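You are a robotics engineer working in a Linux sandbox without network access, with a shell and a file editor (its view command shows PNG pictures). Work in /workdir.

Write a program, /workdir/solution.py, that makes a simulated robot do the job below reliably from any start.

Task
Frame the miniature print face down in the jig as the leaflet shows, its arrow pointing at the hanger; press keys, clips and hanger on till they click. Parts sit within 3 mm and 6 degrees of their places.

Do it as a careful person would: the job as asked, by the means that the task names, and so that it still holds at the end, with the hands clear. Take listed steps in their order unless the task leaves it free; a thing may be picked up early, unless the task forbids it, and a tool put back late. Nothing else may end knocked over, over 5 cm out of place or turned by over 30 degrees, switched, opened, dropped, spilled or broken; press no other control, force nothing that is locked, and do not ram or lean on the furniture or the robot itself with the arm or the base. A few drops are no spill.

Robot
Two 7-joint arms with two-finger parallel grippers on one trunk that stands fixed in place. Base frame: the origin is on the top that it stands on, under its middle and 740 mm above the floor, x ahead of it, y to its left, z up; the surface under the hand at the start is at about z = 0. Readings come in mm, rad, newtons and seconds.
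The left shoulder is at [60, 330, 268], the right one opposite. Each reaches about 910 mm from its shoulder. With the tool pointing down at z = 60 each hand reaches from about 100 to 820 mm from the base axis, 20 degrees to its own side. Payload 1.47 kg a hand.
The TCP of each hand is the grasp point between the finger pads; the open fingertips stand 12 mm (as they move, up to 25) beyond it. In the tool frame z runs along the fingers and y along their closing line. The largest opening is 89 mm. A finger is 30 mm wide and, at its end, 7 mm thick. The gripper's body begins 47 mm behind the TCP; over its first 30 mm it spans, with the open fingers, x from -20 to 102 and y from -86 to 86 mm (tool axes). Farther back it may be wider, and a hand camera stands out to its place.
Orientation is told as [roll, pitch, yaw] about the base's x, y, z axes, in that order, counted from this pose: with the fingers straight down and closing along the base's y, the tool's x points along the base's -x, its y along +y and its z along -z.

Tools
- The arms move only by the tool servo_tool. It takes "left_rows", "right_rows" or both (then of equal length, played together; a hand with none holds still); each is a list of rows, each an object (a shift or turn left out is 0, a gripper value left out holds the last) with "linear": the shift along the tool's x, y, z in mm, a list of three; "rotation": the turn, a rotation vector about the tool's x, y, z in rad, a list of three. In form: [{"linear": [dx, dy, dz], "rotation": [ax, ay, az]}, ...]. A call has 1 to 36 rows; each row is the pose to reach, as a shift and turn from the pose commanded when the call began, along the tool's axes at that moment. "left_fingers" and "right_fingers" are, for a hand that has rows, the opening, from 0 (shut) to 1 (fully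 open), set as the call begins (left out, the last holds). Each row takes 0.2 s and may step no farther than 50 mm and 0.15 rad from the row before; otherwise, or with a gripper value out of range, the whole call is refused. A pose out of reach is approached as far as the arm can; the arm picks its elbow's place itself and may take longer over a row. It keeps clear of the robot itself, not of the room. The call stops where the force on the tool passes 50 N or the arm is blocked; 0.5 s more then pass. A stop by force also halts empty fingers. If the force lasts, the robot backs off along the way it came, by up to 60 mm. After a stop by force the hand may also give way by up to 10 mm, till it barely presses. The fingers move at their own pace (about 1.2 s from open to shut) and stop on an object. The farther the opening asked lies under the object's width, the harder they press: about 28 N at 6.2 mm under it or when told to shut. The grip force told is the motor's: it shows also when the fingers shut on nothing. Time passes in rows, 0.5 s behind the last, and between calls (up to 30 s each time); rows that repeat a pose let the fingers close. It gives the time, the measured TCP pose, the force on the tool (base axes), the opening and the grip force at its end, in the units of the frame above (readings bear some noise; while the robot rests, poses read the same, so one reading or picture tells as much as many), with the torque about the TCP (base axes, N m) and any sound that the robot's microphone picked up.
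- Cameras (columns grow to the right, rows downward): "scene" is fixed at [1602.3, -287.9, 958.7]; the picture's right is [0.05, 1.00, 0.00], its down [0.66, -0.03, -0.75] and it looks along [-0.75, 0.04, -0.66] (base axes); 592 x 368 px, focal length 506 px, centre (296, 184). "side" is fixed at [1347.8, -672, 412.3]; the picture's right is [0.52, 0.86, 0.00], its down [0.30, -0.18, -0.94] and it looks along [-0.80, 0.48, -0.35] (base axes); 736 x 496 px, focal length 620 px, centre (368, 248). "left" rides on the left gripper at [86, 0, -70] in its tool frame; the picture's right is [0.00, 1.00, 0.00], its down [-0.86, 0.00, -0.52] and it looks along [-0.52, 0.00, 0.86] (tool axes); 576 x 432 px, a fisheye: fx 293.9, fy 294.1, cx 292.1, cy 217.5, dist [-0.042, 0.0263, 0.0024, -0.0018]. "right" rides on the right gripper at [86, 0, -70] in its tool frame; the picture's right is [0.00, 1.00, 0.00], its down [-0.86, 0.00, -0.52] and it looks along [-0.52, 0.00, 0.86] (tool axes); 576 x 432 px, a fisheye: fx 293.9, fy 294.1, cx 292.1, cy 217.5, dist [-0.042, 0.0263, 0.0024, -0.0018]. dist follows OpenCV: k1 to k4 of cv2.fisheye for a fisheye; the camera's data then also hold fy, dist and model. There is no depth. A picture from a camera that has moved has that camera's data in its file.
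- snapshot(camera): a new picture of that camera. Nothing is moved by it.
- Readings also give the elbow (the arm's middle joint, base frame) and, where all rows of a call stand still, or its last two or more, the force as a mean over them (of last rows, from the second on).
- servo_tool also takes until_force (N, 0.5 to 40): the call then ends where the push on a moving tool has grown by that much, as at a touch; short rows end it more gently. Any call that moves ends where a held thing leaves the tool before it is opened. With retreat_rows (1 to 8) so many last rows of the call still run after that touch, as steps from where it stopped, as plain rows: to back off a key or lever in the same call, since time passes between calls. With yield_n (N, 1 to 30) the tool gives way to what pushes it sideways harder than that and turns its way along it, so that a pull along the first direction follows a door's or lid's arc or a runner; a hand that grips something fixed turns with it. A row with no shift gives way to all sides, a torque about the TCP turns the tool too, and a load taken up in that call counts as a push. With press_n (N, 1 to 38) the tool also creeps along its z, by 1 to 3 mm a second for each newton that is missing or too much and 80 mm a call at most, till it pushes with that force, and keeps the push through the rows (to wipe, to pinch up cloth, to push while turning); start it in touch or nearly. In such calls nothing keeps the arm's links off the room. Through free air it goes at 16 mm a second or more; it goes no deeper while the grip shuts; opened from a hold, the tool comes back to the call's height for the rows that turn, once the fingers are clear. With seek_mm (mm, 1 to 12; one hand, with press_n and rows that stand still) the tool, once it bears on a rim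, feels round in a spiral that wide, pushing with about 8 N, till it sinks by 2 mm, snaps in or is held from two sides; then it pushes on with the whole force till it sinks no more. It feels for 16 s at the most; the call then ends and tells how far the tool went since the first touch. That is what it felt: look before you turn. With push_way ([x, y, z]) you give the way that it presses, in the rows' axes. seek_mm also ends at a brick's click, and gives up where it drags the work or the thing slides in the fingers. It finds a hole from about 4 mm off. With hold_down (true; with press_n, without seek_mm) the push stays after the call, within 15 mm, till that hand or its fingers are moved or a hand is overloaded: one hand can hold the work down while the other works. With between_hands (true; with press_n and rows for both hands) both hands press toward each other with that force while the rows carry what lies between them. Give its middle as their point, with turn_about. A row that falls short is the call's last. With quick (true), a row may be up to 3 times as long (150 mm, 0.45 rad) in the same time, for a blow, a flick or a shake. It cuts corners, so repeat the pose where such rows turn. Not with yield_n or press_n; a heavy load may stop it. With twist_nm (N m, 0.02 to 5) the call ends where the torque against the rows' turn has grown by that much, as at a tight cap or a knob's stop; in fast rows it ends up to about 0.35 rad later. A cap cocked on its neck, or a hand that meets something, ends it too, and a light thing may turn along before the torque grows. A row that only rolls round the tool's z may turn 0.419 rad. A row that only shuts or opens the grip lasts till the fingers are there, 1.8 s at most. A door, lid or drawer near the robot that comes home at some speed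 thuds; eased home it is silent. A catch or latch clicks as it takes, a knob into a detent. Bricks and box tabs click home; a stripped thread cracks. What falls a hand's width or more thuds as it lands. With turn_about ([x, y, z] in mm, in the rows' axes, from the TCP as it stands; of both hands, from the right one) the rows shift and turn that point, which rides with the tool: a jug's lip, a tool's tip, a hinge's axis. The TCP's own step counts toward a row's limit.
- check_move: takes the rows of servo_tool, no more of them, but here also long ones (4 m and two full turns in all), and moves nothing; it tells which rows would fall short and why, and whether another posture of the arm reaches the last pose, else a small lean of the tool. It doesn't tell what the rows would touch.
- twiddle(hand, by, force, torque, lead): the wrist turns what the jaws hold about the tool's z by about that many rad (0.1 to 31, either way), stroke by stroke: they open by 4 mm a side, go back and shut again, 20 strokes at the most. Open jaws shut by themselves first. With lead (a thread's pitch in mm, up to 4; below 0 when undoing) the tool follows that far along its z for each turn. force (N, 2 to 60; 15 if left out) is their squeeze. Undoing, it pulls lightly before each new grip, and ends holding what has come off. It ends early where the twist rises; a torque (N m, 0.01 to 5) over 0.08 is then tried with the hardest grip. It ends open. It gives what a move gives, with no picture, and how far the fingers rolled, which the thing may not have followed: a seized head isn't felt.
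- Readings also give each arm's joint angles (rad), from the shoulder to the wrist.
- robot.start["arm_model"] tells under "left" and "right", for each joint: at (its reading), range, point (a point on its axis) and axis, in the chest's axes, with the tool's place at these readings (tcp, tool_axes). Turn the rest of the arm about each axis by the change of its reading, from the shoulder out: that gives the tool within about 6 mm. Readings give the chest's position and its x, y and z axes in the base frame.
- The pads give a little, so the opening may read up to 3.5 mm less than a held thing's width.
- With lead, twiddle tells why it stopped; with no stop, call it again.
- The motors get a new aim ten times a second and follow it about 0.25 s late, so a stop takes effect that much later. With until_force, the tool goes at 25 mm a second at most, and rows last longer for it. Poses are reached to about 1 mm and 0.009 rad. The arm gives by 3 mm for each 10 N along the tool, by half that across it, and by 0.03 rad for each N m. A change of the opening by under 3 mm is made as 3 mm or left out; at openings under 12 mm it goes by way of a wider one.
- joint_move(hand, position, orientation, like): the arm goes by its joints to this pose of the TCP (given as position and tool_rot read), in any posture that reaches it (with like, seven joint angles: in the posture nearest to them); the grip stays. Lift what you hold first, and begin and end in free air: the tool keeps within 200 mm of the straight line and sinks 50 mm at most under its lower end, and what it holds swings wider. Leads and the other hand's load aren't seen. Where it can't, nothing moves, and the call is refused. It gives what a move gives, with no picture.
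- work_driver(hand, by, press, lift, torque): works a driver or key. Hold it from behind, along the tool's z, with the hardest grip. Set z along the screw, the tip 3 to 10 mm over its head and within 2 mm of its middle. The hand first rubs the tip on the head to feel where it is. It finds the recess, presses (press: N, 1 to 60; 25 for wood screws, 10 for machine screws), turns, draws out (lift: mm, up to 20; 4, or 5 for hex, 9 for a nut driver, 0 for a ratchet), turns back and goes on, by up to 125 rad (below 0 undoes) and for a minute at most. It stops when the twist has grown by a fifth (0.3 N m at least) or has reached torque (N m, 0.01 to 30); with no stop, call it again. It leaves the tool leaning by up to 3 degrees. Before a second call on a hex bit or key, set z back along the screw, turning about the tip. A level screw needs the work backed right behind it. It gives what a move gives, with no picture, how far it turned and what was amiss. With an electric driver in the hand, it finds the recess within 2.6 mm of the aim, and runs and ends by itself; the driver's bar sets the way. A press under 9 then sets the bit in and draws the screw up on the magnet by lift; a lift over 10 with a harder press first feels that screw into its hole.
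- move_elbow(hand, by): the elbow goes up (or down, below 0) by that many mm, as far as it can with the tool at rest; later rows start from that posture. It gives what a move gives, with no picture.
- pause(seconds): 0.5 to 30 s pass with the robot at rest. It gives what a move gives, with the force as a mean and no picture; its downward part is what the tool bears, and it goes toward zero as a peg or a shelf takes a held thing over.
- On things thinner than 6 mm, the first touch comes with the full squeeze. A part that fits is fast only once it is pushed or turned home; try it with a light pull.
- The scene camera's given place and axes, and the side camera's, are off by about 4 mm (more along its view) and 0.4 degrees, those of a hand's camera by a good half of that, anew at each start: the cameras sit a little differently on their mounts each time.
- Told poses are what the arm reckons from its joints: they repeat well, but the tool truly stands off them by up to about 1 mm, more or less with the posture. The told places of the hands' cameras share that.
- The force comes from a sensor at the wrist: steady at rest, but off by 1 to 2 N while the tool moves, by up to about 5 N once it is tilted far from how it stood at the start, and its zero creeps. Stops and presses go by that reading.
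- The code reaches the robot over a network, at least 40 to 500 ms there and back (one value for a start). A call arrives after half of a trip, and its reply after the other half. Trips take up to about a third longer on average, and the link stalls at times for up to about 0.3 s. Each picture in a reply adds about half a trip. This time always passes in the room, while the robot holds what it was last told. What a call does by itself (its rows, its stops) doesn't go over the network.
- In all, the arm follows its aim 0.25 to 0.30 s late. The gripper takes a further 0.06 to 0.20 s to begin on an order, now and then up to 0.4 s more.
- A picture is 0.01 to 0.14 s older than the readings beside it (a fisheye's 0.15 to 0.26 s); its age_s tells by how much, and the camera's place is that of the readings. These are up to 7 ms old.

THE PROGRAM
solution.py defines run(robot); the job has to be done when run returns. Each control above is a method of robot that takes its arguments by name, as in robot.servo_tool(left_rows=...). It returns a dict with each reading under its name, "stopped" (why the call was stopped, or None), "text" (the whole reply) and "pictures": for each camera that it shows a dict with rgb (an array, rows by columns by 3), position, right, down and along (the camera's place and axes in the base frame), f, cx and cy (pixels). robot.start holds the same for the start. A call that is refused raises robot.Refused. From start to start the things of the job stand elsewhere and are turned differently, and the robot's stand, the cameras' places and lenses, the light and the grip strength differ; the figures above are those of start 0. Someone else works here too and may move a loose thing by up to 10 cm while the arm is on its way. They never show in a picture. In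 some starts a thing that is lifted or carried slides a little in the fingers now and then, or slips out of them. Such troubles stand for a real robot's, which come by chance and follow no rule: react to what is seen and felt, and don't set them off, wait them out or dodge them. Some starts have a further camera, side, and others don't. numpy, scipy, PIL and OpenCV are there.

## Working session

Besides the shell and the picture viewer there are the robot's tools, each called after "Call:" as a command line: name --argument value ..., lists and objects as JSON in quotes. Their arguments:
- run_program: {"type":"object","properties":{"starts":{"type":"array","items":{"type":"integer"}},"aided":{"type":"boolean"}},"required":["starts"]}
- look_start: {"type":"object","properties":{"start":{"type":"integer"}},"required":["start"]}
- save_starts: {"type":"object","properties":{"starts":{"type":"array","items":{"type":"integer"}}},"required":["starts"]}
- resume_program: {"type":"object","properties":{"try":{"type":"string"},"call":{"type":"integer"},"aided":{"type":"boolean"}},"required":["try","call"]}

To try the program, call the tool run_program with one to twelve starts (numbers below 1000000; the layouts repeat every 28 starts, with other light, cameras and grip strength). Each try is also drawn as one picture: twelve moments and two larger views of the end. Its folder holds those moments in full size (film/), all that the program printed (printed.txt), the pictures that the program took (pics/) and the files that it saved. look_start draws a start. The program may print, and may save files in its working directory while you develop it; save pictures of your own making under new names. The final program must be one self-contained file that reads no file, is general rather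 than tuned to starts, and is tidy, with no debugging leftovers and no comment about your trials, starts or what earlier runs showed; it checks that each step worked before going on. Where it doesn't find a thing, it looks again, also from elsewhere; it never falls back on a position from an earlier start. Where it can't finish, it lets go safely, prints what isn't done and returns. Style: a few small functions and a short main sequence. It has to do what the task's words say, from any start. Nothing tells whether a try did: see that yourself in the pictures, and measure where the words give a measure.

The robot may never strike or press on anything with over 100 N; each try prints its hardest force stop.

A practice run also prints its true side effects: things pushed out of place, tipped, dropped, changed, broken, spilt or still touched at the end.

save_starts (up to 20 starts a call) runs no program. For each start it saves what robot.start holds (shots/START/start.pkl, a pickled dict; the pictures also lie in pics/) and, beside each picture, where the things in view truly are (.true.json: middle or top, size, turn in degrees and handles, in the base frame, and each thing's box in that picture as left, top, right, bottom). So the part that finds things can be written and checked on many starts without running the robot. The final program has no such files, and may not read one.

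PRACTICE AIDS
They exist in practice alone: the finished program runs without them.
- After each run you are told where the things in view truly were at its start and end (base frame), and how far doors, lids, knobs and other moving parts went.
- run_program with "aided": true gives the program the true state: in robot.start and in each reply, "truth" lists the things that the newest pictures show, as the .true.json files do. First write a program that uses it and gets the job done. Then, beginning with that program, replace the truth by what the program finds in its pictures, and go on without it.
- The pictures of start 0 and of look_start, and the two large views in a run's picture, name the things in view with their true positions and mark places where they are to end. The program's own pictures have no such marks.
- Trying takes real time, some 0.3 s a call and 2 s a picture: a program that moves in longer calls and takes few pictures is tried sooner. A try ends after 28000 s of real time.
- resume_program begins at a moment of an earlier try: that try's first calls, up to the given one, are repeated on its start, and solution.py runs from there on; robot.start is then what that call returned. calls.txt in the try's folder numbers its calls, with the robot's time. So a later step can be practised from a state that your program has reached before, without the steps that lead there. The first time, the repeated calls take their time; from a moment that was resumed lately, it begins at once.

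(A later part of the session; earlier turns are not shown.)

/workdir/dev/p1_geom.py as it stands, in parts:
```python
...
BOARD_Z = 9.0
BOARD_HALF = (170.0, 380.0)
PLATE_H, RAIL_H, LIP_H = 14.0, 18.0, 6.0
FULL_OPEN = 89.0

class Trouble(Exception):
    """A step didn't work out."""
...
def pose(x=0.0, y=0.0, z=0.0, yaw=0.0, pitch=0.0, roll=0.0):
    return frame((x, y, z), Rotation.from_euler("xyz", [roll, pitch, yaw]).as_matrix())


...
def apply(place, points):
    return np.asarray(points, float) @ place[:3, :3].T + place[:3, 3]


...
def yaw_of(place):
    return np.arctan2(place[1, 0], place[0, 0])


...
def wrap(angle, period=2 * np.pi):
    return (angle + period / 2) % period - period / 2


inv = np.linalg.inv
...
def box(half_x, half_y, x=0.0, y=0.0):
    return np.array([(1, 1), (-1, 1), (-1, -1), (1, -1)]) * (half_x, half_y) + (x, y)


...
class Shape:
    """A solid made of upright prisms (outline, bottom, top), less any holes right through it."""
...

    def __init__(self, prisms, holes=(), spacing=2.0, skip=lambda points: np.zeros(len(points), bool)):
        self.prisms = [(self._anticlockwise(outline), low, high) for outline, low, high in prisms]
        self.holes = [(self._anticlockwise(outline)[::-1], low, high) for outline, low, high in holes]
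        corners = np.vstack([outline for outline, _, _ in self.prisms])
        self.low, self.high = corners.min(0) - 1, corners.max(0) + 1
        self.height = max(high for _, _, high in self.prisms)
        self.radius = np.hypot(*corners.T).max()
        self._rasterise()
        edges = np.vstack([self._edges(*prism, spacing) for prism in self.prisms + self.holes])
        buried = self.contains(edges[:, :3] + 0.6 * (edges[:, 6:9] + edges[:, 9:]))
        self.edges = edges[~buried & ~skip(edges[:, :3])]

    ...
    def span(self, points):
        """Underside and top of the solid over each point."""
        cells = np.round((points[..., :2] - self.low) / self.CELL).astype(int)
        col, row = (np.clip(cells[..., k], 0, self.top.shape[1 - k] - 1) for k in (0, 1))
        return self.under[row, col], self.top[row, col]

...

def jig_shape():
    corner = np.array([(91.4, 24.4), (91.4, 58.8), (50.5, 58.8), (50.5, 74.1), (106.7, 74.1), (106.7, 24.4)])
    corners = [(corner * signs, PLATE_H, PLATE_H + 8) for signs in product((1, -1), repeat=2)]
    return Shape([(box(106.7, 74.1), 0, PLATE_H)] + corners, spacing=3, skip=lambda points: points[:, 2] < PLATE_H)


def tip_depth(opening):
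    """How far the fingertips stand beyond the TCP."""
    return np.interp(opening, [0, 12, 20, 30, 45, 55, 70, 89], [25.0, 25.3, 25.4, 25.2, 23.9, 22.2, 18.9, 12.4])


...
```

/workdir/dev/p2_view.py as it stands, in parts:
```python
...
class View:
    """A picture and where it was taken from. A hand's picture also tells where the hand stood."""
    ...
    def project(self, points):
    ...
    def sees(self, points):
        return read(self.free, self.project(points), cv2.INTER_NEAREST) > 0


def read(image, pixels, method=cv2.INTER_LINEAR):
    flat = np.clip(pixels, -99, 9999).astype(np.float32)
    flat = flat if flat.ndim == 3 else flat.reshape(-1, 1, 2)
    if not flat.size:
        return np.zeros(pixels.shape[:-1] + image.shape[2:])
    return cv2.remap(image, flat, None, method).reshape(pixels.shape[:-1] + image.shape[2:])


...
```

```bash
cd /workdir; python3 - <<'E'
import cv2,numpy as np
rows=[]
for s in (3,9,14):
    ims=[cv2.imread(f'shots/{s}/pics/000_{c}.png') for c in('scene','right','left')]
    ims=[cv2.resize(i,(int(i.shape[1]*368/i.shape[0]),368)) for i in ims]
    rows.append(np.hstack(ims))
cv2.imwrite('/tmp/a.png',np.vstack(rows))
import pickle
np.set_printoptions(precision=2,suppress=True,linewidth=200)
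for s in range(28):
    d=pickle.load(open(f'shots/{s}/start.pkl','rb'))
    print(s,d['left_position'],d['right_position'],d['right_tool_rot'][2],d['chest position'],list(d['pictures']))
print(d['arm_model'])
E
```

```text
0 [461.3, -36.1, 229.1] [399.5, -431.8, 283.7] 0.0 [-0.1, 0.1, 268.0] ['scene', 'right', 'left', 'side']
1 [462.8, -0.6, 318.9] [407.2, -345.1, 258.6] -0.003 [0.1, 0.1, 267.9] ['scene', 'right', 'left', 'side']
2 [461.9, 0.8, 319.0] [374.3, -488.8, 350.6] -0.002 [-0.1, -0.2, 267.9] ['scene', 'right', 'left', 'side']
3 [461.4, 36.1, 229.3] [411.2, -412.9, 349.2] 0.0 [-0.0, -0.2, 267.8] ['scene', 'right', 'left', 'side']
4 [460.2, -49.8, 229.3] [416.9, -486.6, 301.8] 0.0 [0.1, -0.1, 267.9] ['scene', 'right', 'left', 'side']
5 [462.9, -12.0, 293.9] [408.4, -494.9, 283.0] -0.003 [0.1, -0.3, 268.0] ['scene', 'right', 'left', 'side']
6 [509.1, -6.4, 268.9] [419.6, -439.2, 278.3] 0.002 [-0.1, -0.1, 268.0] ['scene', 'right', 'left', 'side']
7 [459.7, -50.1, 228.2] [388.2, -510.3, 328.9] 0.002 [0.1, -0.1, 267.9] ['scene', 'right', 'left', 'side']
8 [532.5, 2.2, 295.6] [228.3, -694.0, 297.4] -0.002 [-0.0, 0.2, 267.7] ['scene', 'right', 'left', 'side']
9 [460.2, -44.6, 229.2] [338.5, -316.0, 348.2] 0.002 [0.0, -0.0, 267.7] ['scene', 'right', 'left', 'side']
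10 [389.4, -39.5, 311.9] [430.9, -450.1, 339.2] 0.002 [-0.1, 0.1, 268.3] ['scene', 'right', 'left', 'side']
11 [462.6, -21.2, 288.7] [457.8, -448.0, 320.5] 0.002 [0.1, -0.0, 268.0] ['scene', 'right', 'left', 'side']
12 [459.5, 55.8, 229.0] [341.1, -313.2, 353.2] 0.0 [-0.0, -0.1, 267.9] ['scene', 'right', 'left', 'side']
13 [462.9, 22.8, 262.6] [412.3, -371.7, 252.6] 0.0 [0.0, 0.1, 268.0] ['scene', 'right', 'left', 'side']
14 [458.0, -61.8, 229.0] [382.5, -513.9, 308.8] 0.002 [-0.1, -0.0, 268.0] ['scene', 'right', 'left', 'side']
15 [388.9, -46.9, 322.3] [353.5, -440.4, 326.0] 0.002 [-0.1, 0.2, 267.9] ['scene', 'right', 'left', 'side']
16 [560.3, 29.7, 270.1] [386.2, -368.4, 279.4] 0.0 [-0.1, -0.2, 267.9] ['scene', 'right', 'left', 'side']
17 [462.4, 11.0, 259.7] [419.3, -510.3, 325.7] 0.0 [0.0, -0.1, 268.1] ['scene', 'right', 'left', 'side']
18 [522.1, 6.0, 290.3] [340.4, -480.4, 359.2] 0.002 [0.1, -0.2, 267.9] ['scene', 'right', 'left', 'side']
19 [462.9, -23.4, 286.6] [334.6, -319.6, 353.5] 0.002 [0.0, 0.2, 267.9] ['scene', 'right', 'left', 'side']
20 [460.9, -42.8, 229.3] [410.9, -500.2, 254.9] 0.001 [-0.1, 0.0, 267.9] ['scene', 'right', 'left', 'side']
21 [390.0, 35.2, 328.0] [464.3, -436.7, 307.8] 0.0 [-0.3, -0.0, 268.0] ['scene', 'right', 'left', 'side']
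22 [462.0, 22.7, 256.9] [415.5, -335.4, 273.3] 0.0 [-0.1, 0.0, 268.1] ['scene', 'right', 'left', 'side']
23 [389.4, -40.0, 295.1] [359.8, -394.8, 327.6] 0.0 [-0.0, 0.0, 267.8] ['scene', 'right', 'left', 'side']
24 [462.0, -13.7, 296.8] [432.8, -473.0, 255.0] 0.0 [0.0, 0.0, 267.8] ['scene', 'right', 'left', 'side']
25 [462.9, -1.3, 348.1] [343.9, -467.2, 359.2] -0.002 [-0.0, -0.1, 268.0] ['scene', 'right', 'left', 'side']
26 [462.1, 13.3, 356.0] [431.5, -365.5, 281.0] 0.0 [0.0, -0.0, 267.9] ['scene', 'right', 'left', 'side']
27 [460.3, -47.4, 256.6] [379.7, -442.2, 340.9] 0.0 [-0.1, 0.1, 268.2] ['scene', 'right', 'left', 'side']
{'left': {'at': [0.64909, 0.25761, 0.12322, 1.63625, -0.03316, 1.24966, -2.36248], 'range': [[-3.05433, 3.05433], [-2.02458, 2.05949], [-3.05433, 3.05433], [-0.05236, 3.15905], [-3.05433, 3.05433], [-1.65806, 3.10669], [-3.05433, 3.05433]], 'point': [[60.0, 330.0, 0.0], [60.0, 330.0, 0.0], [119.5, 284.9, 283.4], [155.7, 249.3, 270.1], [406.2, 5.6, 235.5], [406.2, 5.6, 235.5], [460.3, -47.7, 138.5]], 'axis': [[0.0, 0.0, -1.0], [0.6045, 0.7966, 0.0], [-0.203, 0.154, -0.967], [0.6946, 0.7187, -0.0313], [-0.6754, 0.6665, 0.3156], [0.7024, 0.7118, 0.0001], [0.0, -0.0001, 1.0]], 'slides': [False, False, False, False, False, False, False], 'tcp': [460.3, -47.7, -11.3], 'tool_axes': [[-1.0, -0.0003, 0.0], [-0.0003, 1.0, 0.0001], [0.0, 0.0001, -1.0]]}, 'right': {'at': [-0.90007, -0.53006, 0.41888, 2.15984, 0.20822, 1.4762, 2.58832], 'range': [[-3.05433, 3.05433], [-2.02458, 2.05949], [-3.05433, 3.05433], [-0.05236, 3.15905], [-3.05433, 3.05433], [-1.65806, 3.10669], [-3.05433, 3.05433]], 'point': [[60.0, -330.0, 0.0], [60.0, -330.0, 0.0], [-32.1, -214.0, 252.8], [10.4, -233.1, 277.1], [315.0, -402.5, 319.9], [315.0, -402.5, 319.9], [379.6, -442.3, 222.8]],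 'axis': [[0.0, 0.0, 1.0], [0.7833, 0.6216, 0.0], [-0.3143, 0.396, 0.8628], [0.4974, 0.8428, -0.2057], [0.8469, -0.5231, -0.0954], [0.5255, 0.8508, 0.0002], [-0.0007, 0.0006, -1.0]], 'slides': [False, False, False, False, False, False, False], 'tcp': [379.5, -442.2, 73.0], 'tool_axes': [[-1.0, 0.0001, 0.0007], [0.0001, 1.0, 0.0006], [-0.0007, 0.0006, -1.0]]}}
```

View /tmp/a.png

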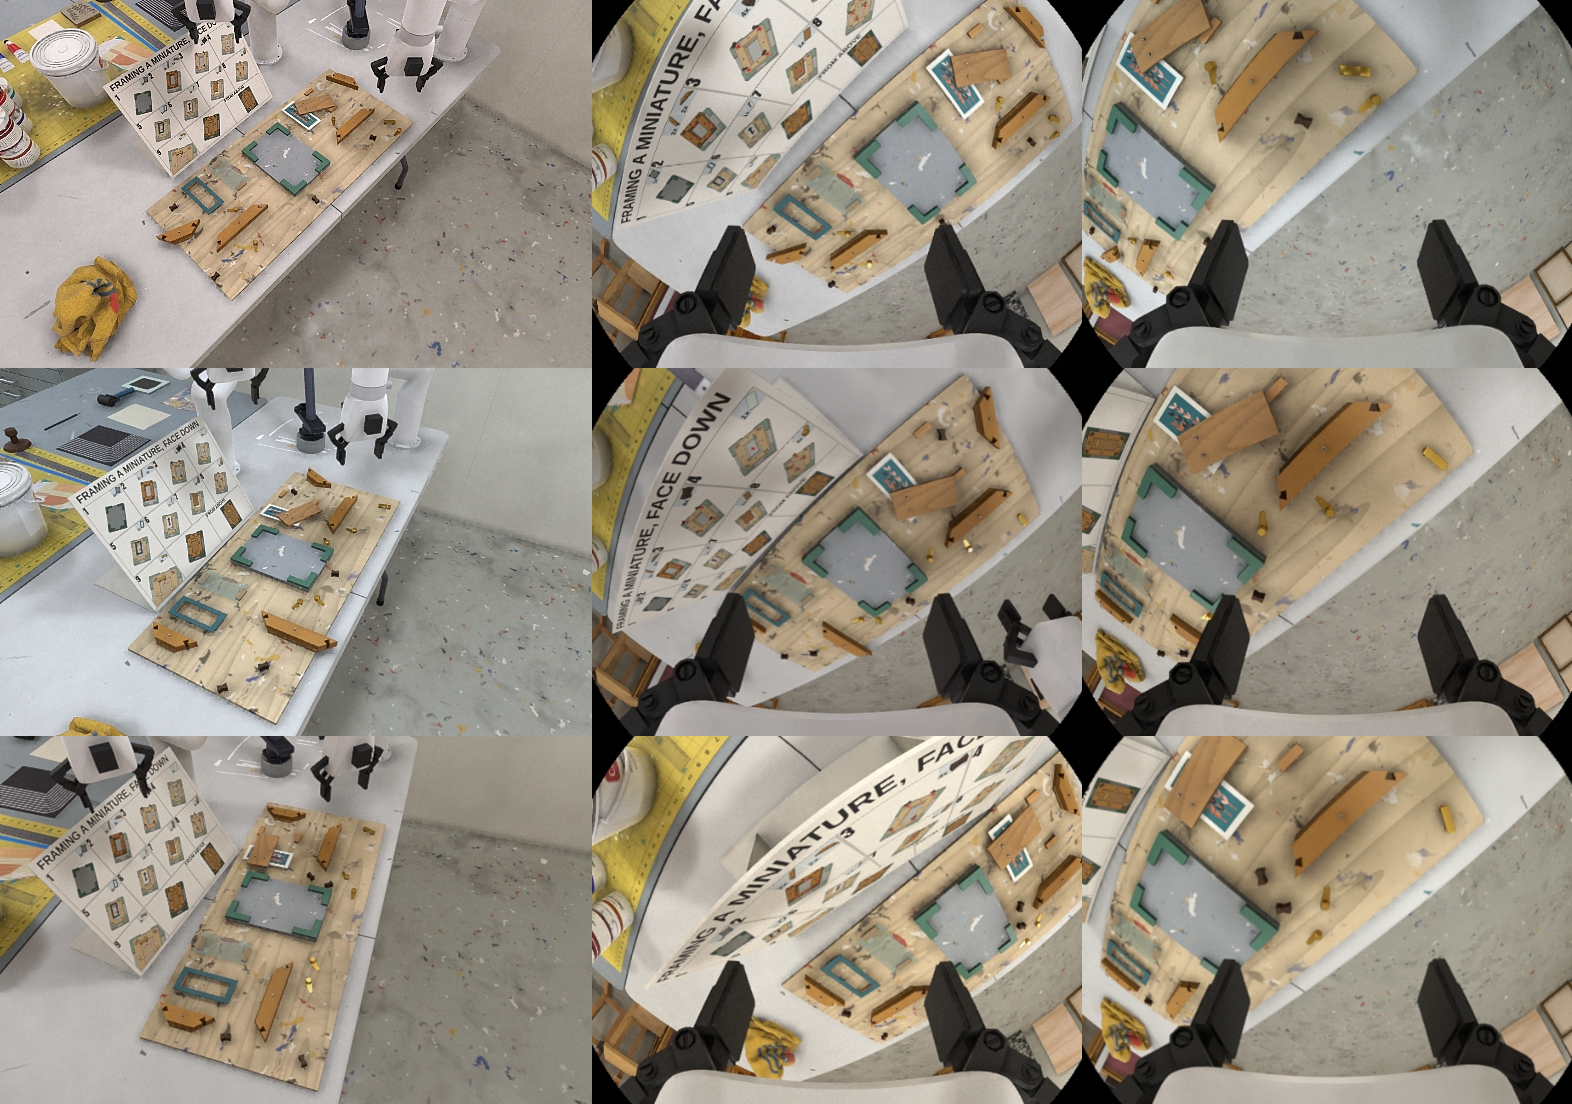

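```bash
cd /workdir/dev; cat > p3_find.py <<'E'


# ---------------------------------------------------------------- searching top views

def ground(origin, half, z, cell):
    """Grid of points at height z around origin, rows along its y."""
    x, y = np.meshgrid(*(np.arange(-int(size / cell), int(size / cell) + 1) * cell for size in half))
    return apply(origin, np.dstack([x, y, np.full(x.shape, z - origin[2, 3])]))


def top_view(views, images, points):
    """Mean of the images over the points, near and steep views counting most, and where any view sees."""
    total, weights = 0, 0
    for view, image in zip(views, images):
        rays = view.place[:3, 3] - points
        weight = view.sees(points) * (rays[..., 2] * view.lens["f"] / (rays ** 2).sum(-1)) ** 2
        total, weights = total + weight * read(image, view.project(points)), weights + weight
    return (total / np.maximum(weights, 1e-9)).astype(np.float32), weights > 0


def pattern(shape, yaw, cell, rim):
    """Filter that rewards the shape's footprint and punishes a rim around it."""
    size = shape.radius + rim + cell
    inside = np.isfinite(shape.span(ground(pose(yaw=-yaw), (size, size), 0, cell))[1])
    around = (cv2.distanceTransform(np.uint8(~inside), cv2.DIST_L2, 3) * cell <= rim) & ~inside
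    return np.float32(inside / inside.sum() - around / around.sum())


def matches(evidence, points, shape, rim, count):
    """The best matches of the shape's footprint in a top view, as (score, pose)."""
    across = points[0, 1] - points[0, 0]
    cell, base = np.linalg.norm(across), np.arctan2(across[1], across[0])
    best, turns = np.full(evidence.shape, -1, np.float32), np.zeros(evidence.shape)
    for yaw in np.arange(0, shape.period, min(0.26, 2.5 * cell / shape.radius)):
        score = cv2.filter2D(evidence, -1, pattern(shape, yaw, cell, rim), borderType=cv2.BORDER_CONSTANT)
        turns[score > best] = yaw
        best = np.maximum(best, score)
    found = []
    for _ in range(count):
        row, col = np.unravel_index(best.argmax(), best.shape)
        found.append((float(best[row, col]), pose(*points[row, col, :2], yaw=base + turns[row, col])))
        cv2.circle(best, (int(col), int(row)), int(0.6 * shape.radius / cell), -1, -1)
    return found


def ramp(value, low, high):
    return np.clip((value - low) / (high - low), 0, 1)


def find_jig(views):
    """The jig, from its four green corners, with x pointing away from the robot."""
    logs = [np.log(cv2.GaussianBlur(view.rgb, (0, 0), 0.7) + 10) for view in views]
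    green = [ramp(log[..., 1] - log[..., 0], 0.05, 0.25) for log in logs]
    points = ground(pose(500, -200), (400, 500), BOARD_Z + JIG.height, 3.0)
    score, place = matches(top_view(views, green, points)[0], points, JIG_CORNERS, 15, 1)[0]
    if score < 0.25:
        raise Trouble("the jig is not in sight")
    return fit(views, JIG, pose(*place[:2, 3], BOARD_Z, wrap(yaw_of(place), np.pi)), (9, 9, 0, 0, 0, 0.06)).place


def leaflet_points(along, up):
    """Points of the leaflet in its own frame: origin in the middle of its foot, x toward the reader."""
    along, up = np.broadcast_arrays(along, up)
    return np.stack([-up * np.sin(LEAFLET_LEAN), along, up * np.cos(LEAFLET_LEAN)], -1)


def find_leaflet(views, jig):
    """The leaflet that leans behind the board, from its four edges in the fixed cameras' pictures."""
    share = np.linspace(0.03, 0.97, 20)
    half, height = LEAFLET_SIZE[0] / 2, LEAFLET_SIZE[1]
    points = np.vstack([leaflet_points(half * (2 * share - 1), up) for up in (0, height)]
                       + [leaflet_points(along, height * share) for along in (-half, half)])
    ways = np.repeat([leaflet_points(1.0, 0.0), leaflet_points(0.0, 1.0)], 40, axis=0)
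    slopes = [[cv2.Sobel(cv2.GaussianBlur(view.rgb, (0, 0), 1.3), -1, *order, scale=1 / 8) for order in ((1, 0), (0, 1))]
              for view in views]

    def scores(place, shifts):
        total = 0
        for view, (by_col, by_row) in zip(views, slopes):
            pixels = view.project(apply(place, points) + shifts[:, None])
            way = view.project(apply(place, points + ways)) - view.project(apply(place, points))
            way /= np.linalg.norm(way, axis=1, keepdims=True)
            cols, rows = read(by_col, pixels), read(by_row, pixels)
            across = np.linalg.norm(cols * way[:, 1:] - rows * way[:, :1], axis=2)
            along = np.linalg.norm(cols * way[:, :1] + rows * way[:, 1:], axis=2)
            total = total + np.clip(across - 2 * along, 0, 6).mean(1)
        return total

    shifts = ground(pose(yaw=yaw_of(jig)), (100, 200), 0, 5.0).reshape(-1, 3)
    middle = apply(jig, (-BOARD_HALF[0] - 60, 0, -BOARD_Z))
    places = [pose(*middle, yaw_of(jig) + turn) for turn in np.arange(-0.45, 0.45, 0.03)]
    table = np.array([scores(place, shifts) for place in places])
    turn, shift = np.unravel_index(table.argmax(), table.shape)
    return pose(*shifts[shift]) @ places[turn]
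E
python3 - <<'E'
import re
s=open('p1_geom.py').read()
s=s.replace("FULL_OPEN = 89.0","LEAFLET_SIZE, LEAFLET_LEAN = (420.0, 310.0), np.radians(30)\nFULL_OPEN = 89.0")
s=s.replace("def __init__(self, prisms, holes=(), spacing=2.0, skip=lambda points: np.zeros(len(points), bool)):\n","def __init__(self, prisms, holes=(), period=2 * np.pi, spacing=2.0, skip=lambda points: np.zeros(len(points), bool)):\n        self.period = period\n")
s=s[:s.index("def jig_shape")]+s[s.index("def tip_depth"):]
s+='''CORNERS = [(np.array([(91.4, 24.4), (91.4, 58.8), (50.5, 58.8), (50.5, 74.1), (106.7, 74.1), (106.7, 24.4)]) * signs,
            PLATE_H, PLATE_H + 8) for signs in product((1, -1), repeat=2)]
JIG_CORNERS = Shape(CORNERS, period=np.pi)
JIG = Shape([(box(106.7, 74.1), 0, PLATE_H)] + CORNERS, spacing=3, skip=lambda points: points[:, 2] < PLATE_H)
'''
open('p1_geom.py','w').write(s)
E
cat > mk.sh <<'E'
#!/bin/bash
# builds dev/sol.py from the parts
cd /workdir/dev; cat p[0-9]_*.py > sol.py
E
chmod +x mk.sh; ./mk.sh
cat > t_coarse.py <<'E'
from sol import *
import pickle,time
np.set_printoptions(precision=1,suppress=True,linewidth=200)
ims=[];out={}
for s in range(28):
    d=pickle.load(open(f'../shots/{s}/start.pkl','rb'));P=d['pictures'];t=time.time()
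    vs=[View(P['scene']),View(P['right'],opening=89),View(P['left'],opening=89)]
    J=find_jig(vs);t1=time.time()-t
    L=find_leaflet(vs[:1],J);L2=find_leaflet([vs[0],View(P['side'])],J);r=inv(J)@L
    print(s,J[:2,3],round(np.degrees(yaw_of(J)),1),'leaflet',r[:2,3],round(np.degrees(yaw_of(r)),1),'d',(L2-L)[:2,3],round(t1,1),round(time.time()-t-t1,1))
    out[s]=(J,L)
    im=P['scene']['rgb'][:,:,::-1].copy()
    cv2.polylines(im,[vs[0].project(apply(L,leaflet_points(np.array([-210,210,210,-210.]),np.array([0,0,310,310.])))).round().astype(np.int32)],True,(0,0,255))
    cv2.polylines(im,[vs[0].project(apply(J,np.c_[box(170,380),np.zeros(4)])).round().astype(np.int32)],True,(255,0,0))
    ims.append(im[:340,:440])
cv2.imwrite('/tmp/a.png',cv2.resize(np.vstack([np.hstack(ims[i:i+7]) for i in range(0,28,7)]),None,fx=.62,fy=.62,interpolation=cv2.INTER_AREA))
pickle.dump(out,open('coarse.pkl','wb'))
E
python3 t_coarse.py
```

```text
0 [ 528.2 -264.1] 44.8 leaflet [-190.  -85.] 1.7 d [0. 0.] 0.4 2.1
1 [ 531.6 -260.8] 44.8 leaflet [-210.  -55.] -6.9 d [ 3.6 10.6] 0.4 2.0
2 [ 526.9 -263.9] 44.9 leaflet [-215.   10.] -0.0 d [21.2  7. ] 0.3 2.0
3 [ 526.1 -258.1] 45.3 leaflet [-205.  -55.] 3.4 d [0. 0.] 0.3 2.0
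4 [ 526.8 -260.2] 45.2 leaflet [-170.  -35.] -3.4 d [-14.1  -7.1] 0.3 2.0
5 [ 531.3 -263.7] 44.9 leaflet [-210.   20.] -1.7 d [31.8 10.6] 0.3 2.0
6 [ 528.6 -261.9] 45.2 leaflet [-190.  -15.] 3.4 d [0. 0.] 0.3 2.1
7 [ 487.8 -290.7] 45.2 leaflet [-185.   -5.] 3.4 d [0. 0.] 0.3 2.1
8 [ 530.3 -259.8] 45.0 leaflet [-185.  -50.] 3.4 d [-17.7 -10.6] 0.3 2.1
9 [ 526.2 -264.6] 45.1 leaflet [-175.  -55.] -0.0 d [0. 0.] 0.3 2.1
10 [ 496.8 -300. ] 45.0 leaflet [-210.  -15.] 6.9 d [10.6 -3.5] 0.3 2.1
11 [ 527.6 -265.9] 44.9 leaflet [-180.   -0.] -1.7 d [ 7.1 -0. ] 0.3 2.1
12 [ 495.1 -226.7] 45.0 leaflet [-170.  -60.] 8.6 d [-17.7  -3.5] 0.3 2.1
13 [ 526.4 -264.7] 44.7 leaflet [-205.  -15.] -3.4 d [ 7.1 -0. ] 0.3 2.1
14 [ 531.6 -261.3] 45.0 leaflet [-205.  -50.] -8.6 d [7.1 0. ] 0.3 2.2
15 [ 530.4 -261.3] 44.8 leaflet [-180.  -45.] 3.4 d [-10.6  -3.5] 0.3 2.2
16 [ 529.  -258.2] 45.0 leaflet [-180.  -25.] 1.7 d [10.6  3.5] 0.4 2.2
17 [ 529.3 -258.5] 44.8 leaflet [-180.   -5.] 3.4 d [-3.5 -3.5] 0.3 2.2
18 [ 528.8 -264.4] 45.2 leaflet [-205.  -10.] -0.0 d [14.1  7.1] 0.3 2.1
19 [ 531.9 -262.2] 45.0 leaflet [-170.   15.] 1.7 d [0. 0.] 0.3 2.2
20 [ 529.4 -263.7] 45.1 leaflet [-190.  -20.] 1.7 d [0. 0.] 0.3 2.2
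21 [ 531.4 -265.3] 44.9 leaflet [-205.   -5.] 5.2 d [14.2  7. ] 0.3 2.2
22 [ 531.1 -261. ] 45.0 leaflet [-150.  -90.] 1.7 d [-10.6 -10.6] 0.3 2.2
23 [ 529.1 -261.4] 45.1 leaflet [-145.  -80.] -0.0 d [-7.1 -0. ] 0.3 2.2
24 [ 530.5 -261.2] 45.1 leaflet [-205.  -20.] 10.3 d [10.6 10.6] 0.3 2.2
25 [ 492.2 -299.9] 44.8 leaflet [-180.  -35.] 6.9 d [3.5 3.5] 0.3 2.2
26 [ 458.4 -264.7] 45.4 leaflet [-170.  -65.] 5.2 d [-10.6  -3.6] 0.4 2.2
27 [ 529.2 -264.4] 44.9 leaflet [-195.    5.] -3.4 d [-7.1  0. ] 0.3 2.3
```

View /tmp/a.png

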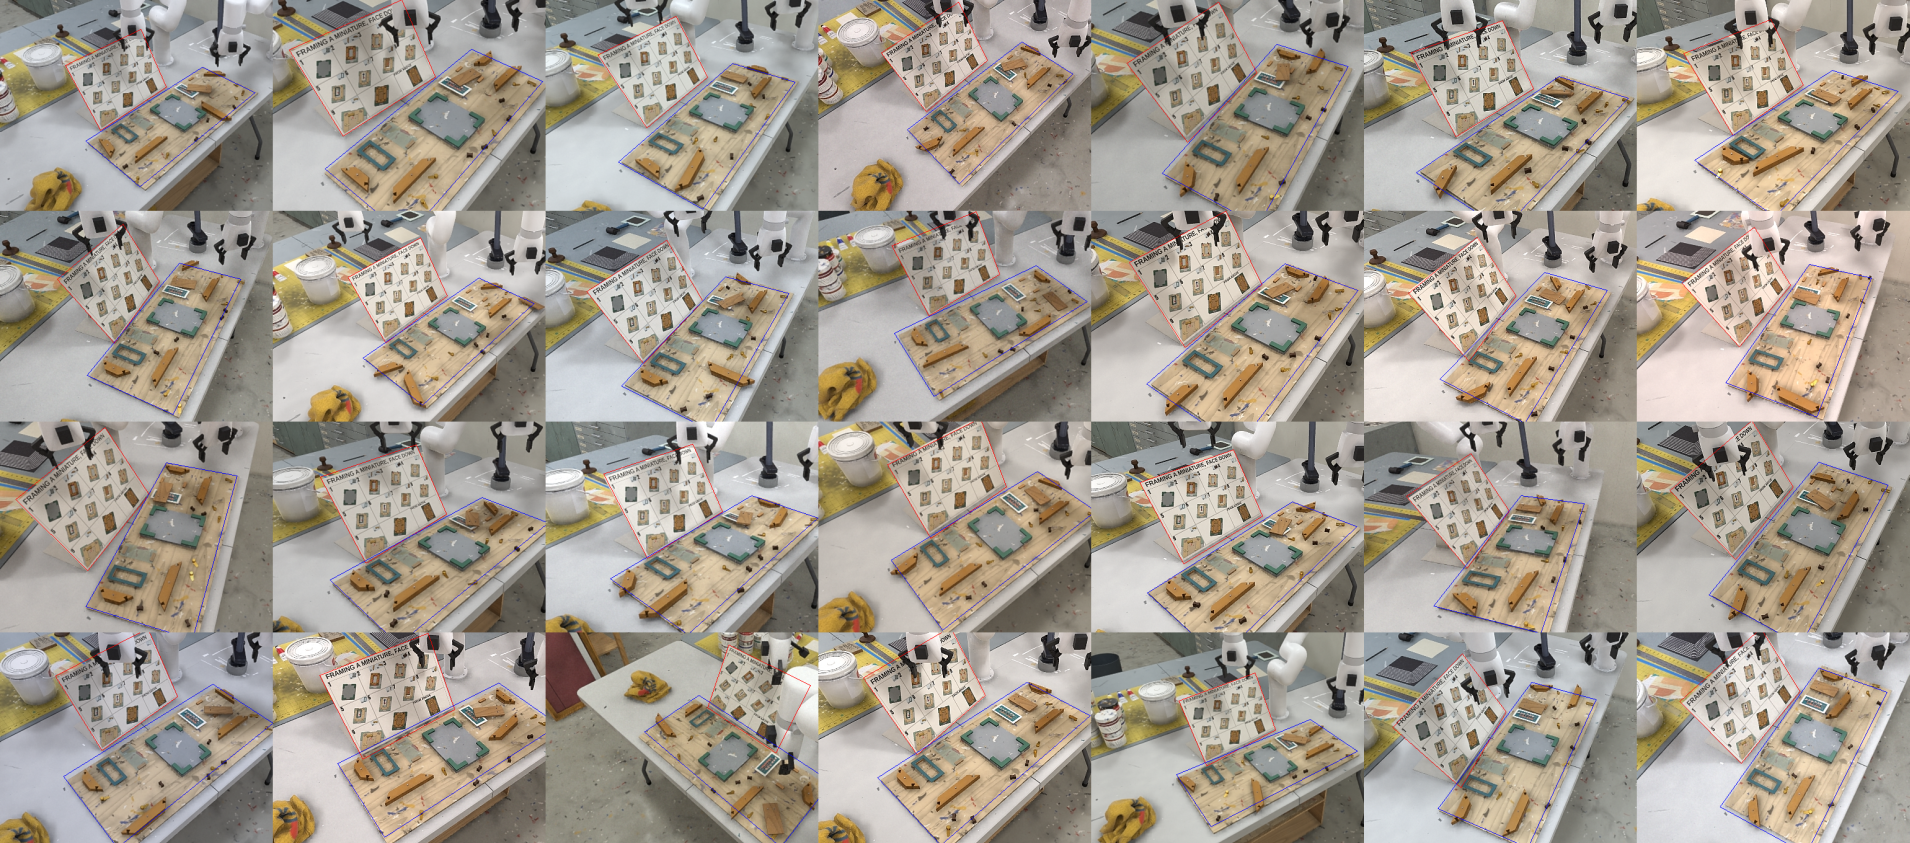

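```bash
cd /workdir; cut -c1-260 runs/007_start24/printed.txt | head -70; cut -c1-150 runs/007_start24/calls.txt | head -40; python3 -c "
import pickle
d=pickle.load(open('shots/3/start.pkl','rb'));print(list(d));print({k:v for k,v in d['pictures']['right'].items() if k!='rgb'})"
```

```text
jm r [ 600. -250.  300.] err [-0.1  0.4 -0.2] [ 2.  3. -2.] F [-0.1, 0.2, -0.3] w 88.9 0.0 t 3.3 2.7 
[-0.14, 0.246, 0.335, 1.541, -0.079, 1.37, 0.346] [180.9, -329.9, 540.0]
 r [ 650. -300.   50.] err [ 0.2  0.  -0.2] [ 0.  3. -0.] F [-0.3, -0.2, -0.1] w 20.0 0.0 t 5.6 1.8 
board r [ 650. -300.   25.] err [-0.3  0.1  9.6] [ 0.  3. -2.] F [-0.8, -0.2, 0.1] w 20.0 0.1 t 8.2 3.9 ["stopped in row 10 (right hand): the force on the tool changed by as much as was asked; the commanded pose now lies on the row's li"]
 r [ 650. -300.  250.] err [-0.8 -0.4  0.2] [ 2. -0. -2.] F [-0.4, -0.3, -0.5] w 70.5 0.0 t 10.1 2.5 
jm l [ 400. -100.  230.] err [ 0.  -0.1 -0.1] [0. 0. 3.] F [0.0, 0.0, 0.0] w 88.9 0.0 t 14.0 3.1 
[1.445, 0.314, -0.628, 1.703, 0.197, 1.189, 0.129] [107.0, 204.0, 534.0]
 l [ 382.14 -197.86   90.  ] err [ 0.26 -0.44 -0.2 ] [ 4.  4. -3.] F [0.2, -0.1, 0.2] w 68.1 0.0 t 17.3 2.9 
 l [ 382.14 -197.86   36.7 ] err [ 0.36  0.46 -0.4 ] [ 5.  5. -4.] F [0.2, -0.1, 0.2] w 68.1 0.0 t 19.6 1.7 
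grip l [ 382.14 -197.86   36.7 ] err [-0.04  0.36 -0.3 ] [ 6. -0. -2.] F [0.1, -0.1, 0.2] w 54.9 17.6 t 21.4 4.3 
 l [ 382.14 -197.86   66.7 ] err [ 0.16 -0.34 -0.3 ] [ 6. -0. -2.] F [0.1, -0.1, 0.0] w 54.9 18.1 t 23.3 3.6 
 l [ 382.14 -197.86  216.7 ] err [-0.14  0.06 -0.4 ] [ 7. -0. -4.] F [-0.1, 0.0, -0.8] w 54.9 18.1 t 25.0 2.6 
jm l [450. -41. 200.] err [-0.5 -0.5 -0.2] [ 0. -0. -2.] F [0.0, -0.4, 0.0] w 54.9 17.5 t 30.4 9.1 
[2.227, -1.351, -1.66, 2.347, 1.018, 0.269, -2.508] [276.1, 525.9, 327.1]
jm r [ 450. -160.  160.] err [-0.4  0.2 -0.4] [-1.  1.  1.] F [-0.1, 0.3, 0.5] w 70.5 0.0 t 34.5 5.7 
[1.765, -1.004, -1.927, 2.407, 0.785, 0.913, -2.417] [158.0, -573.0, 409.9]
 r [ 450. -160.  160.] err [ 0.  -0.2  0.1] [-3.  2.  1.] F [-0.1, 0.2, 0.5] w 70.5 0.0 t 35.8 1.7 
 r [ 450. -110.  160.] err [ 0.1 -0.3  0. ] [-4.  1.  2.] F [-0.3, 0.4, 0.6] w 70.5 0.0 t 37.9 2.4 
 r [450. -79. 160.] err [ 1.1 -0.5  1.3] [-2. -6. -1.] F [-0.1, 0.3, 0.9] w 70.5 0.2 t 40.0 4.0 ['the right forearm leant on something, up to 20 N']
grip r [450. -79. 160.] err [ 0.6 -0.5  0.9] [ 1. -4. -4.] F [-0.9, 1.6, 1.0] w 54.9 17.8 t 42.2 5.7 ['the right forearm leant on something, up to 27 N']
open l [450. -41. 200.] err [ 0.  -0.2  0. ] [ 0.  0. -2.] F [0.0, -0.4, 0.1] w 68.1 0.1 t 44.3 6.4 ['the right forearm leant on something, up to 17 N']
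 l [450.  39. 200.] err [-0.1 -0.1 -0.2] [-0.  0. -2.] F [-0.1, -0.7, 0.1] w 68.1 0.0 t 46.0 5.2 ['the right forearm leant on something, up to 14 N']
jm l [350. 350. 350.] err [-0.2 -0.1  0. ] [-0. -2. -1.] F [0.3, -0.2, 0.3] w 68.1 0.1 t 48.5 8.5 ['the right forearm leant on something, up to 20 N']
[0.668, -0.75, -0.471, 2.238, -0.316, 1.595, -1.339] [-55.0, 451.0, 513.9]
jm r [ 450. -200.  200.] err [-0.1  0.1 -1.1] [ 0.  3. -4.] F [-0.7, 0.0, 0.1] w 54.9 17.5 t 51.8 6.2 ['the right forearm leant on something, up to 10 N']
[0.239, -0.159, 0.079, 2.299, 0.016, 1.004, -0.473] [64.1, -325.0, 566.0]
 r [ 382.14 -197.86   70.  ] err [-0.44  0.06  0.4 ] [ 1.  1. -2.] F [-0.1, 0.1, 0.1] w 54.9 17.7 t 53.7 2.9 
 r [ 382.14 -197.86   37.2 ] err [0.06 0.26 0.8 ] [ 3. -0. -2.] F [-0.9, -0.2, 1.9] w 54.9 17.6 t 55.5 3.5 
open r [ 382.14 -197.86   37.2 ] err [ 0.06  0.16 -0.2 ] [ 3. -0. -2.] F [-0.5, 0.1, -0.1] w 68.1 0.0 t 57.6 2.9 
 r [ 382.14 -197.86  117.2 ] err [-0.34  0.26  0.1 ] [ 3. -0. -2.] F [-0.4, 0.3, -0.3] w 68.1 0.0 t 59.1 1.1 
1 3.3 s joint_move
2 5.6 s servo_tool
3 8.2 s servo_tool
4 10.1 s servo_tool
5 14.0 s joint_move
6 17.3 s servo_tool
7 17.4 s snapshot
8 19.6 s servo_tool
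9 21.4 s servo_tool
10 21.6 s snapshot
11 23.3 s servo_tool
12 23.4 s snapshot
13 25.0 s servo_tool
14 30.4 s joint_move
15 30.6 s snapshot
16 34.5 s joint_move
17 35.8 s servo_tool
18 35.9 s snapshot
19 36.1 s snapshot
20 36.3 s snapshot
21 37.9 s servo_tool
22 38.0 s snapshot
23 40.0 s servo_tool
24 40.1 s snapshot
25 42.2 s servo_tool
26 42.4 s snapshot
27 44.3 s servo_tool
28 46.0 s servo_tool
29 46.1 s snapshot
30 48.5 s joint_move
31 51.8 s joint_move
32 53.7 s servo_tool
33 53.8 s snapshot
34 55.5 s servo_tool
35 57.6 s servo_tool
36 59.1 s servo_tool
37 59.2 s snapshot
['stopped', 'text', 'time_s', 'left_position', 'left_tool_rot', 'left_contact_force', 'left_moment', 'left_gripper_width', 'left_finger_force', 'left_joint angles', 'left_elbow', 'right_position', 'right_tool_rot', 'right_contact_force', 'right_moment', 'right_gripper_width', 'right_finger_force', 'right_joint angles', 'right_elbow', 'chest position', 'chest axes', 'pictures', 'arm_model']
{'position': array([ 327. , -413.2,  419.7]), 'right': array([-1.e-04,  1.e+00, -8.e-04]), 'down': array([8.559e-01, 6.000e-04, 5.172e-01]), 'along': array([ 5.172e-01, -6.000e-04, -8.559e-01]), 'f': 293.9, 'cx': 292.1, 'cy': 217.5, 'fy': 294.1, 'dist': array([-0.042 ,  0.0263,  0.0024, -0.0018]), 'model': 'fisheye', 'age_s': 0.21}
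```

```bash
cd /workdir/dev; python3 - <<'E'
import json,glob,numpy as np,pickle
from sol import *
C=pickle.load(open('coarse.pkl','rb'))
for s in range(28):
    T={}
    for f in glob.glob(f'../shots/{s}/pics/*.true.json'):
        for t in json.load(open(f))['things']: T[(t['name'],tuple(t['centre']))]=t
    o=[]
    for t in T.values():
        c=t['centre'];d=np.hypot(c[0]-60,c[1]+330);az=np.degrees(np.arctan2(c[1]+330,c[0]-60))
        if d>690 or t['tilt']>2 or t['foot_top_z'][0] not in(9,17): o.append('%s %d y%d t%d z%d'%(t['name'].split()[0][:5],d,wrap(t['yaw']-az,180),t['tilt'],t['foot_top_z'][0]))
    print(s,len(T),sorted(o))
E
```

```text
0 16 ['brass 723 y68 t0 z9', 'brass 838 y81 t0 z9', 'butte 781 y-83 t0 z9', 'short 698 y50 t0 z9']
1 16 ['backi 311 y2 t5 z9', 'brass 766 y-56 t0 z9', 'minia 329 y-65 t5 z16']
2 16 ['butte 704 y-63 t0 z9', 'butte 837 y62 t0 z9', 'long 731 y-27 t0 z9', 'short 711 y54 t0 z9']
3 16 ['brass 739 y-83 t0 z9', 'butte 822 y-75 t0 z9', 'short 732 y-49 t0 z9']
4 16 ['backi 335 y36 t7 z9', 'brass 791 y0 t0 z9', 'butte 755 y54 t0 z9', 'butte 762 y-55 t0 z9', 'short 701 y6 t0 z9']
5 16 ['backi 305 y-43 t17 z9', 'brass 735 y-69 t0 z9', 'short 725 y0 t0 z9']
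6 16 ['backi 351 y-72 t0 z19', 'brass 728 y-88 t0 z9', 'brass 820 y51 t0 z9']
7 16 ['backi 268 y-64 t9 z9', 'brass 755 y47 t0 z9', 'brass 819 y76 t0 z9']
8 16 ['backi 550 y77 t18 z5', 'brass 749 y-23 t0 z9', 'long 805 y29 t0 z9', 'short 722 y-52 t0 z9']
9 16 ['butte 760 y53 t0 z9', 'butte 793 y59 t0 z9', 'long 703 y43 t0 z9']
10 16 ['brass 822 y-46 t0 z9']
11 16 ['backi 315 y3 t7 z9', 'minia 329 y-65 t7 z16', 'short 728 y-30 t0 z9']
12 16 ['backi 340 y82 t11 z9', 'brass 695 y23 t0 z9', 'butte 801 y36 t0 z9', 'short 701 y-62 t0 z9']
13 16 ['backi 348 y-67 t15 z9', 'brass 749 y32 t0 z9', 'butte 692 y73 t0 z9', 'butte 758 y-83 t0 z9', 'long 794 y48 t0 z9', 'minia 329 y-65 t15 z14', 'short 707 y4 t0 z9']
14 16 ['backi 306 y25 t0 z19', 'butte 729 y33 t0 z9', 'butte 819 y-51 t0 z9']
15 16 ['backi 323 y56 t7 z9', 'butte 701 y-42 t0 z9', 'butte 801 y-66 t0 z9', 'minia 329 y-65 t7 z16']
16 16 ['backi 344 y46 t8 z9', 'brass 825 y-1 t0 z9', 'butte 722 y52 t0 z9', 'long 748 y-33 t0 z9', 'minia 329 y-65 t8 z16', 'short 695 y19 t0 z9']
17 16 ['backi 339 y86 t6 z9', 'butte 700 y-7 t0 z9', 'butte 751 y59 t0 z9', 'short 693 y-17 t0 z9']
18 16 ['backi 341 y39 t0 z19', 'butte 709 y36 t0 z9', 'butte 760 y77 t0 z9']
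19 16 ['brass 830 y-42 t0 z9', 'butte 708 y85 t0 z9', 'long 692 y-48 t0 z9', 'short 696 y38 t0 z9']
20 16 ['backi 361 y-86 t0 z19', 'brass 690 y11 t0 z9', 'butte 766 y61 t0 z9', 'short 717 y-6 t0 z9']
21 16 ['backi 342 y-40 t14 z9', 'brass 711 y38 t0 z9', 'brass 717 y42 t0 z9', 'long 761 y-43 t0 z9']
22 16 ['brass 770 y-81 t0 z9']
23 16 ['backi 481 y-46 t5 z9', 'long 771 y-48 t0 z9']
24 16 ['brass 820 y-83 t0 z9', 'butte 777 y-37 t0 z9', 'butte 784 y-21 t0 z9']
25 16 ['butte 783 y-39 t0 z9']
26 16 ['backi 245 y-89 t12 z9']
27 16 ['brass 746 y-13 t0 z9', 'butte 747 y49 t0 z9', 'short 719 y12 t0 z9']
```

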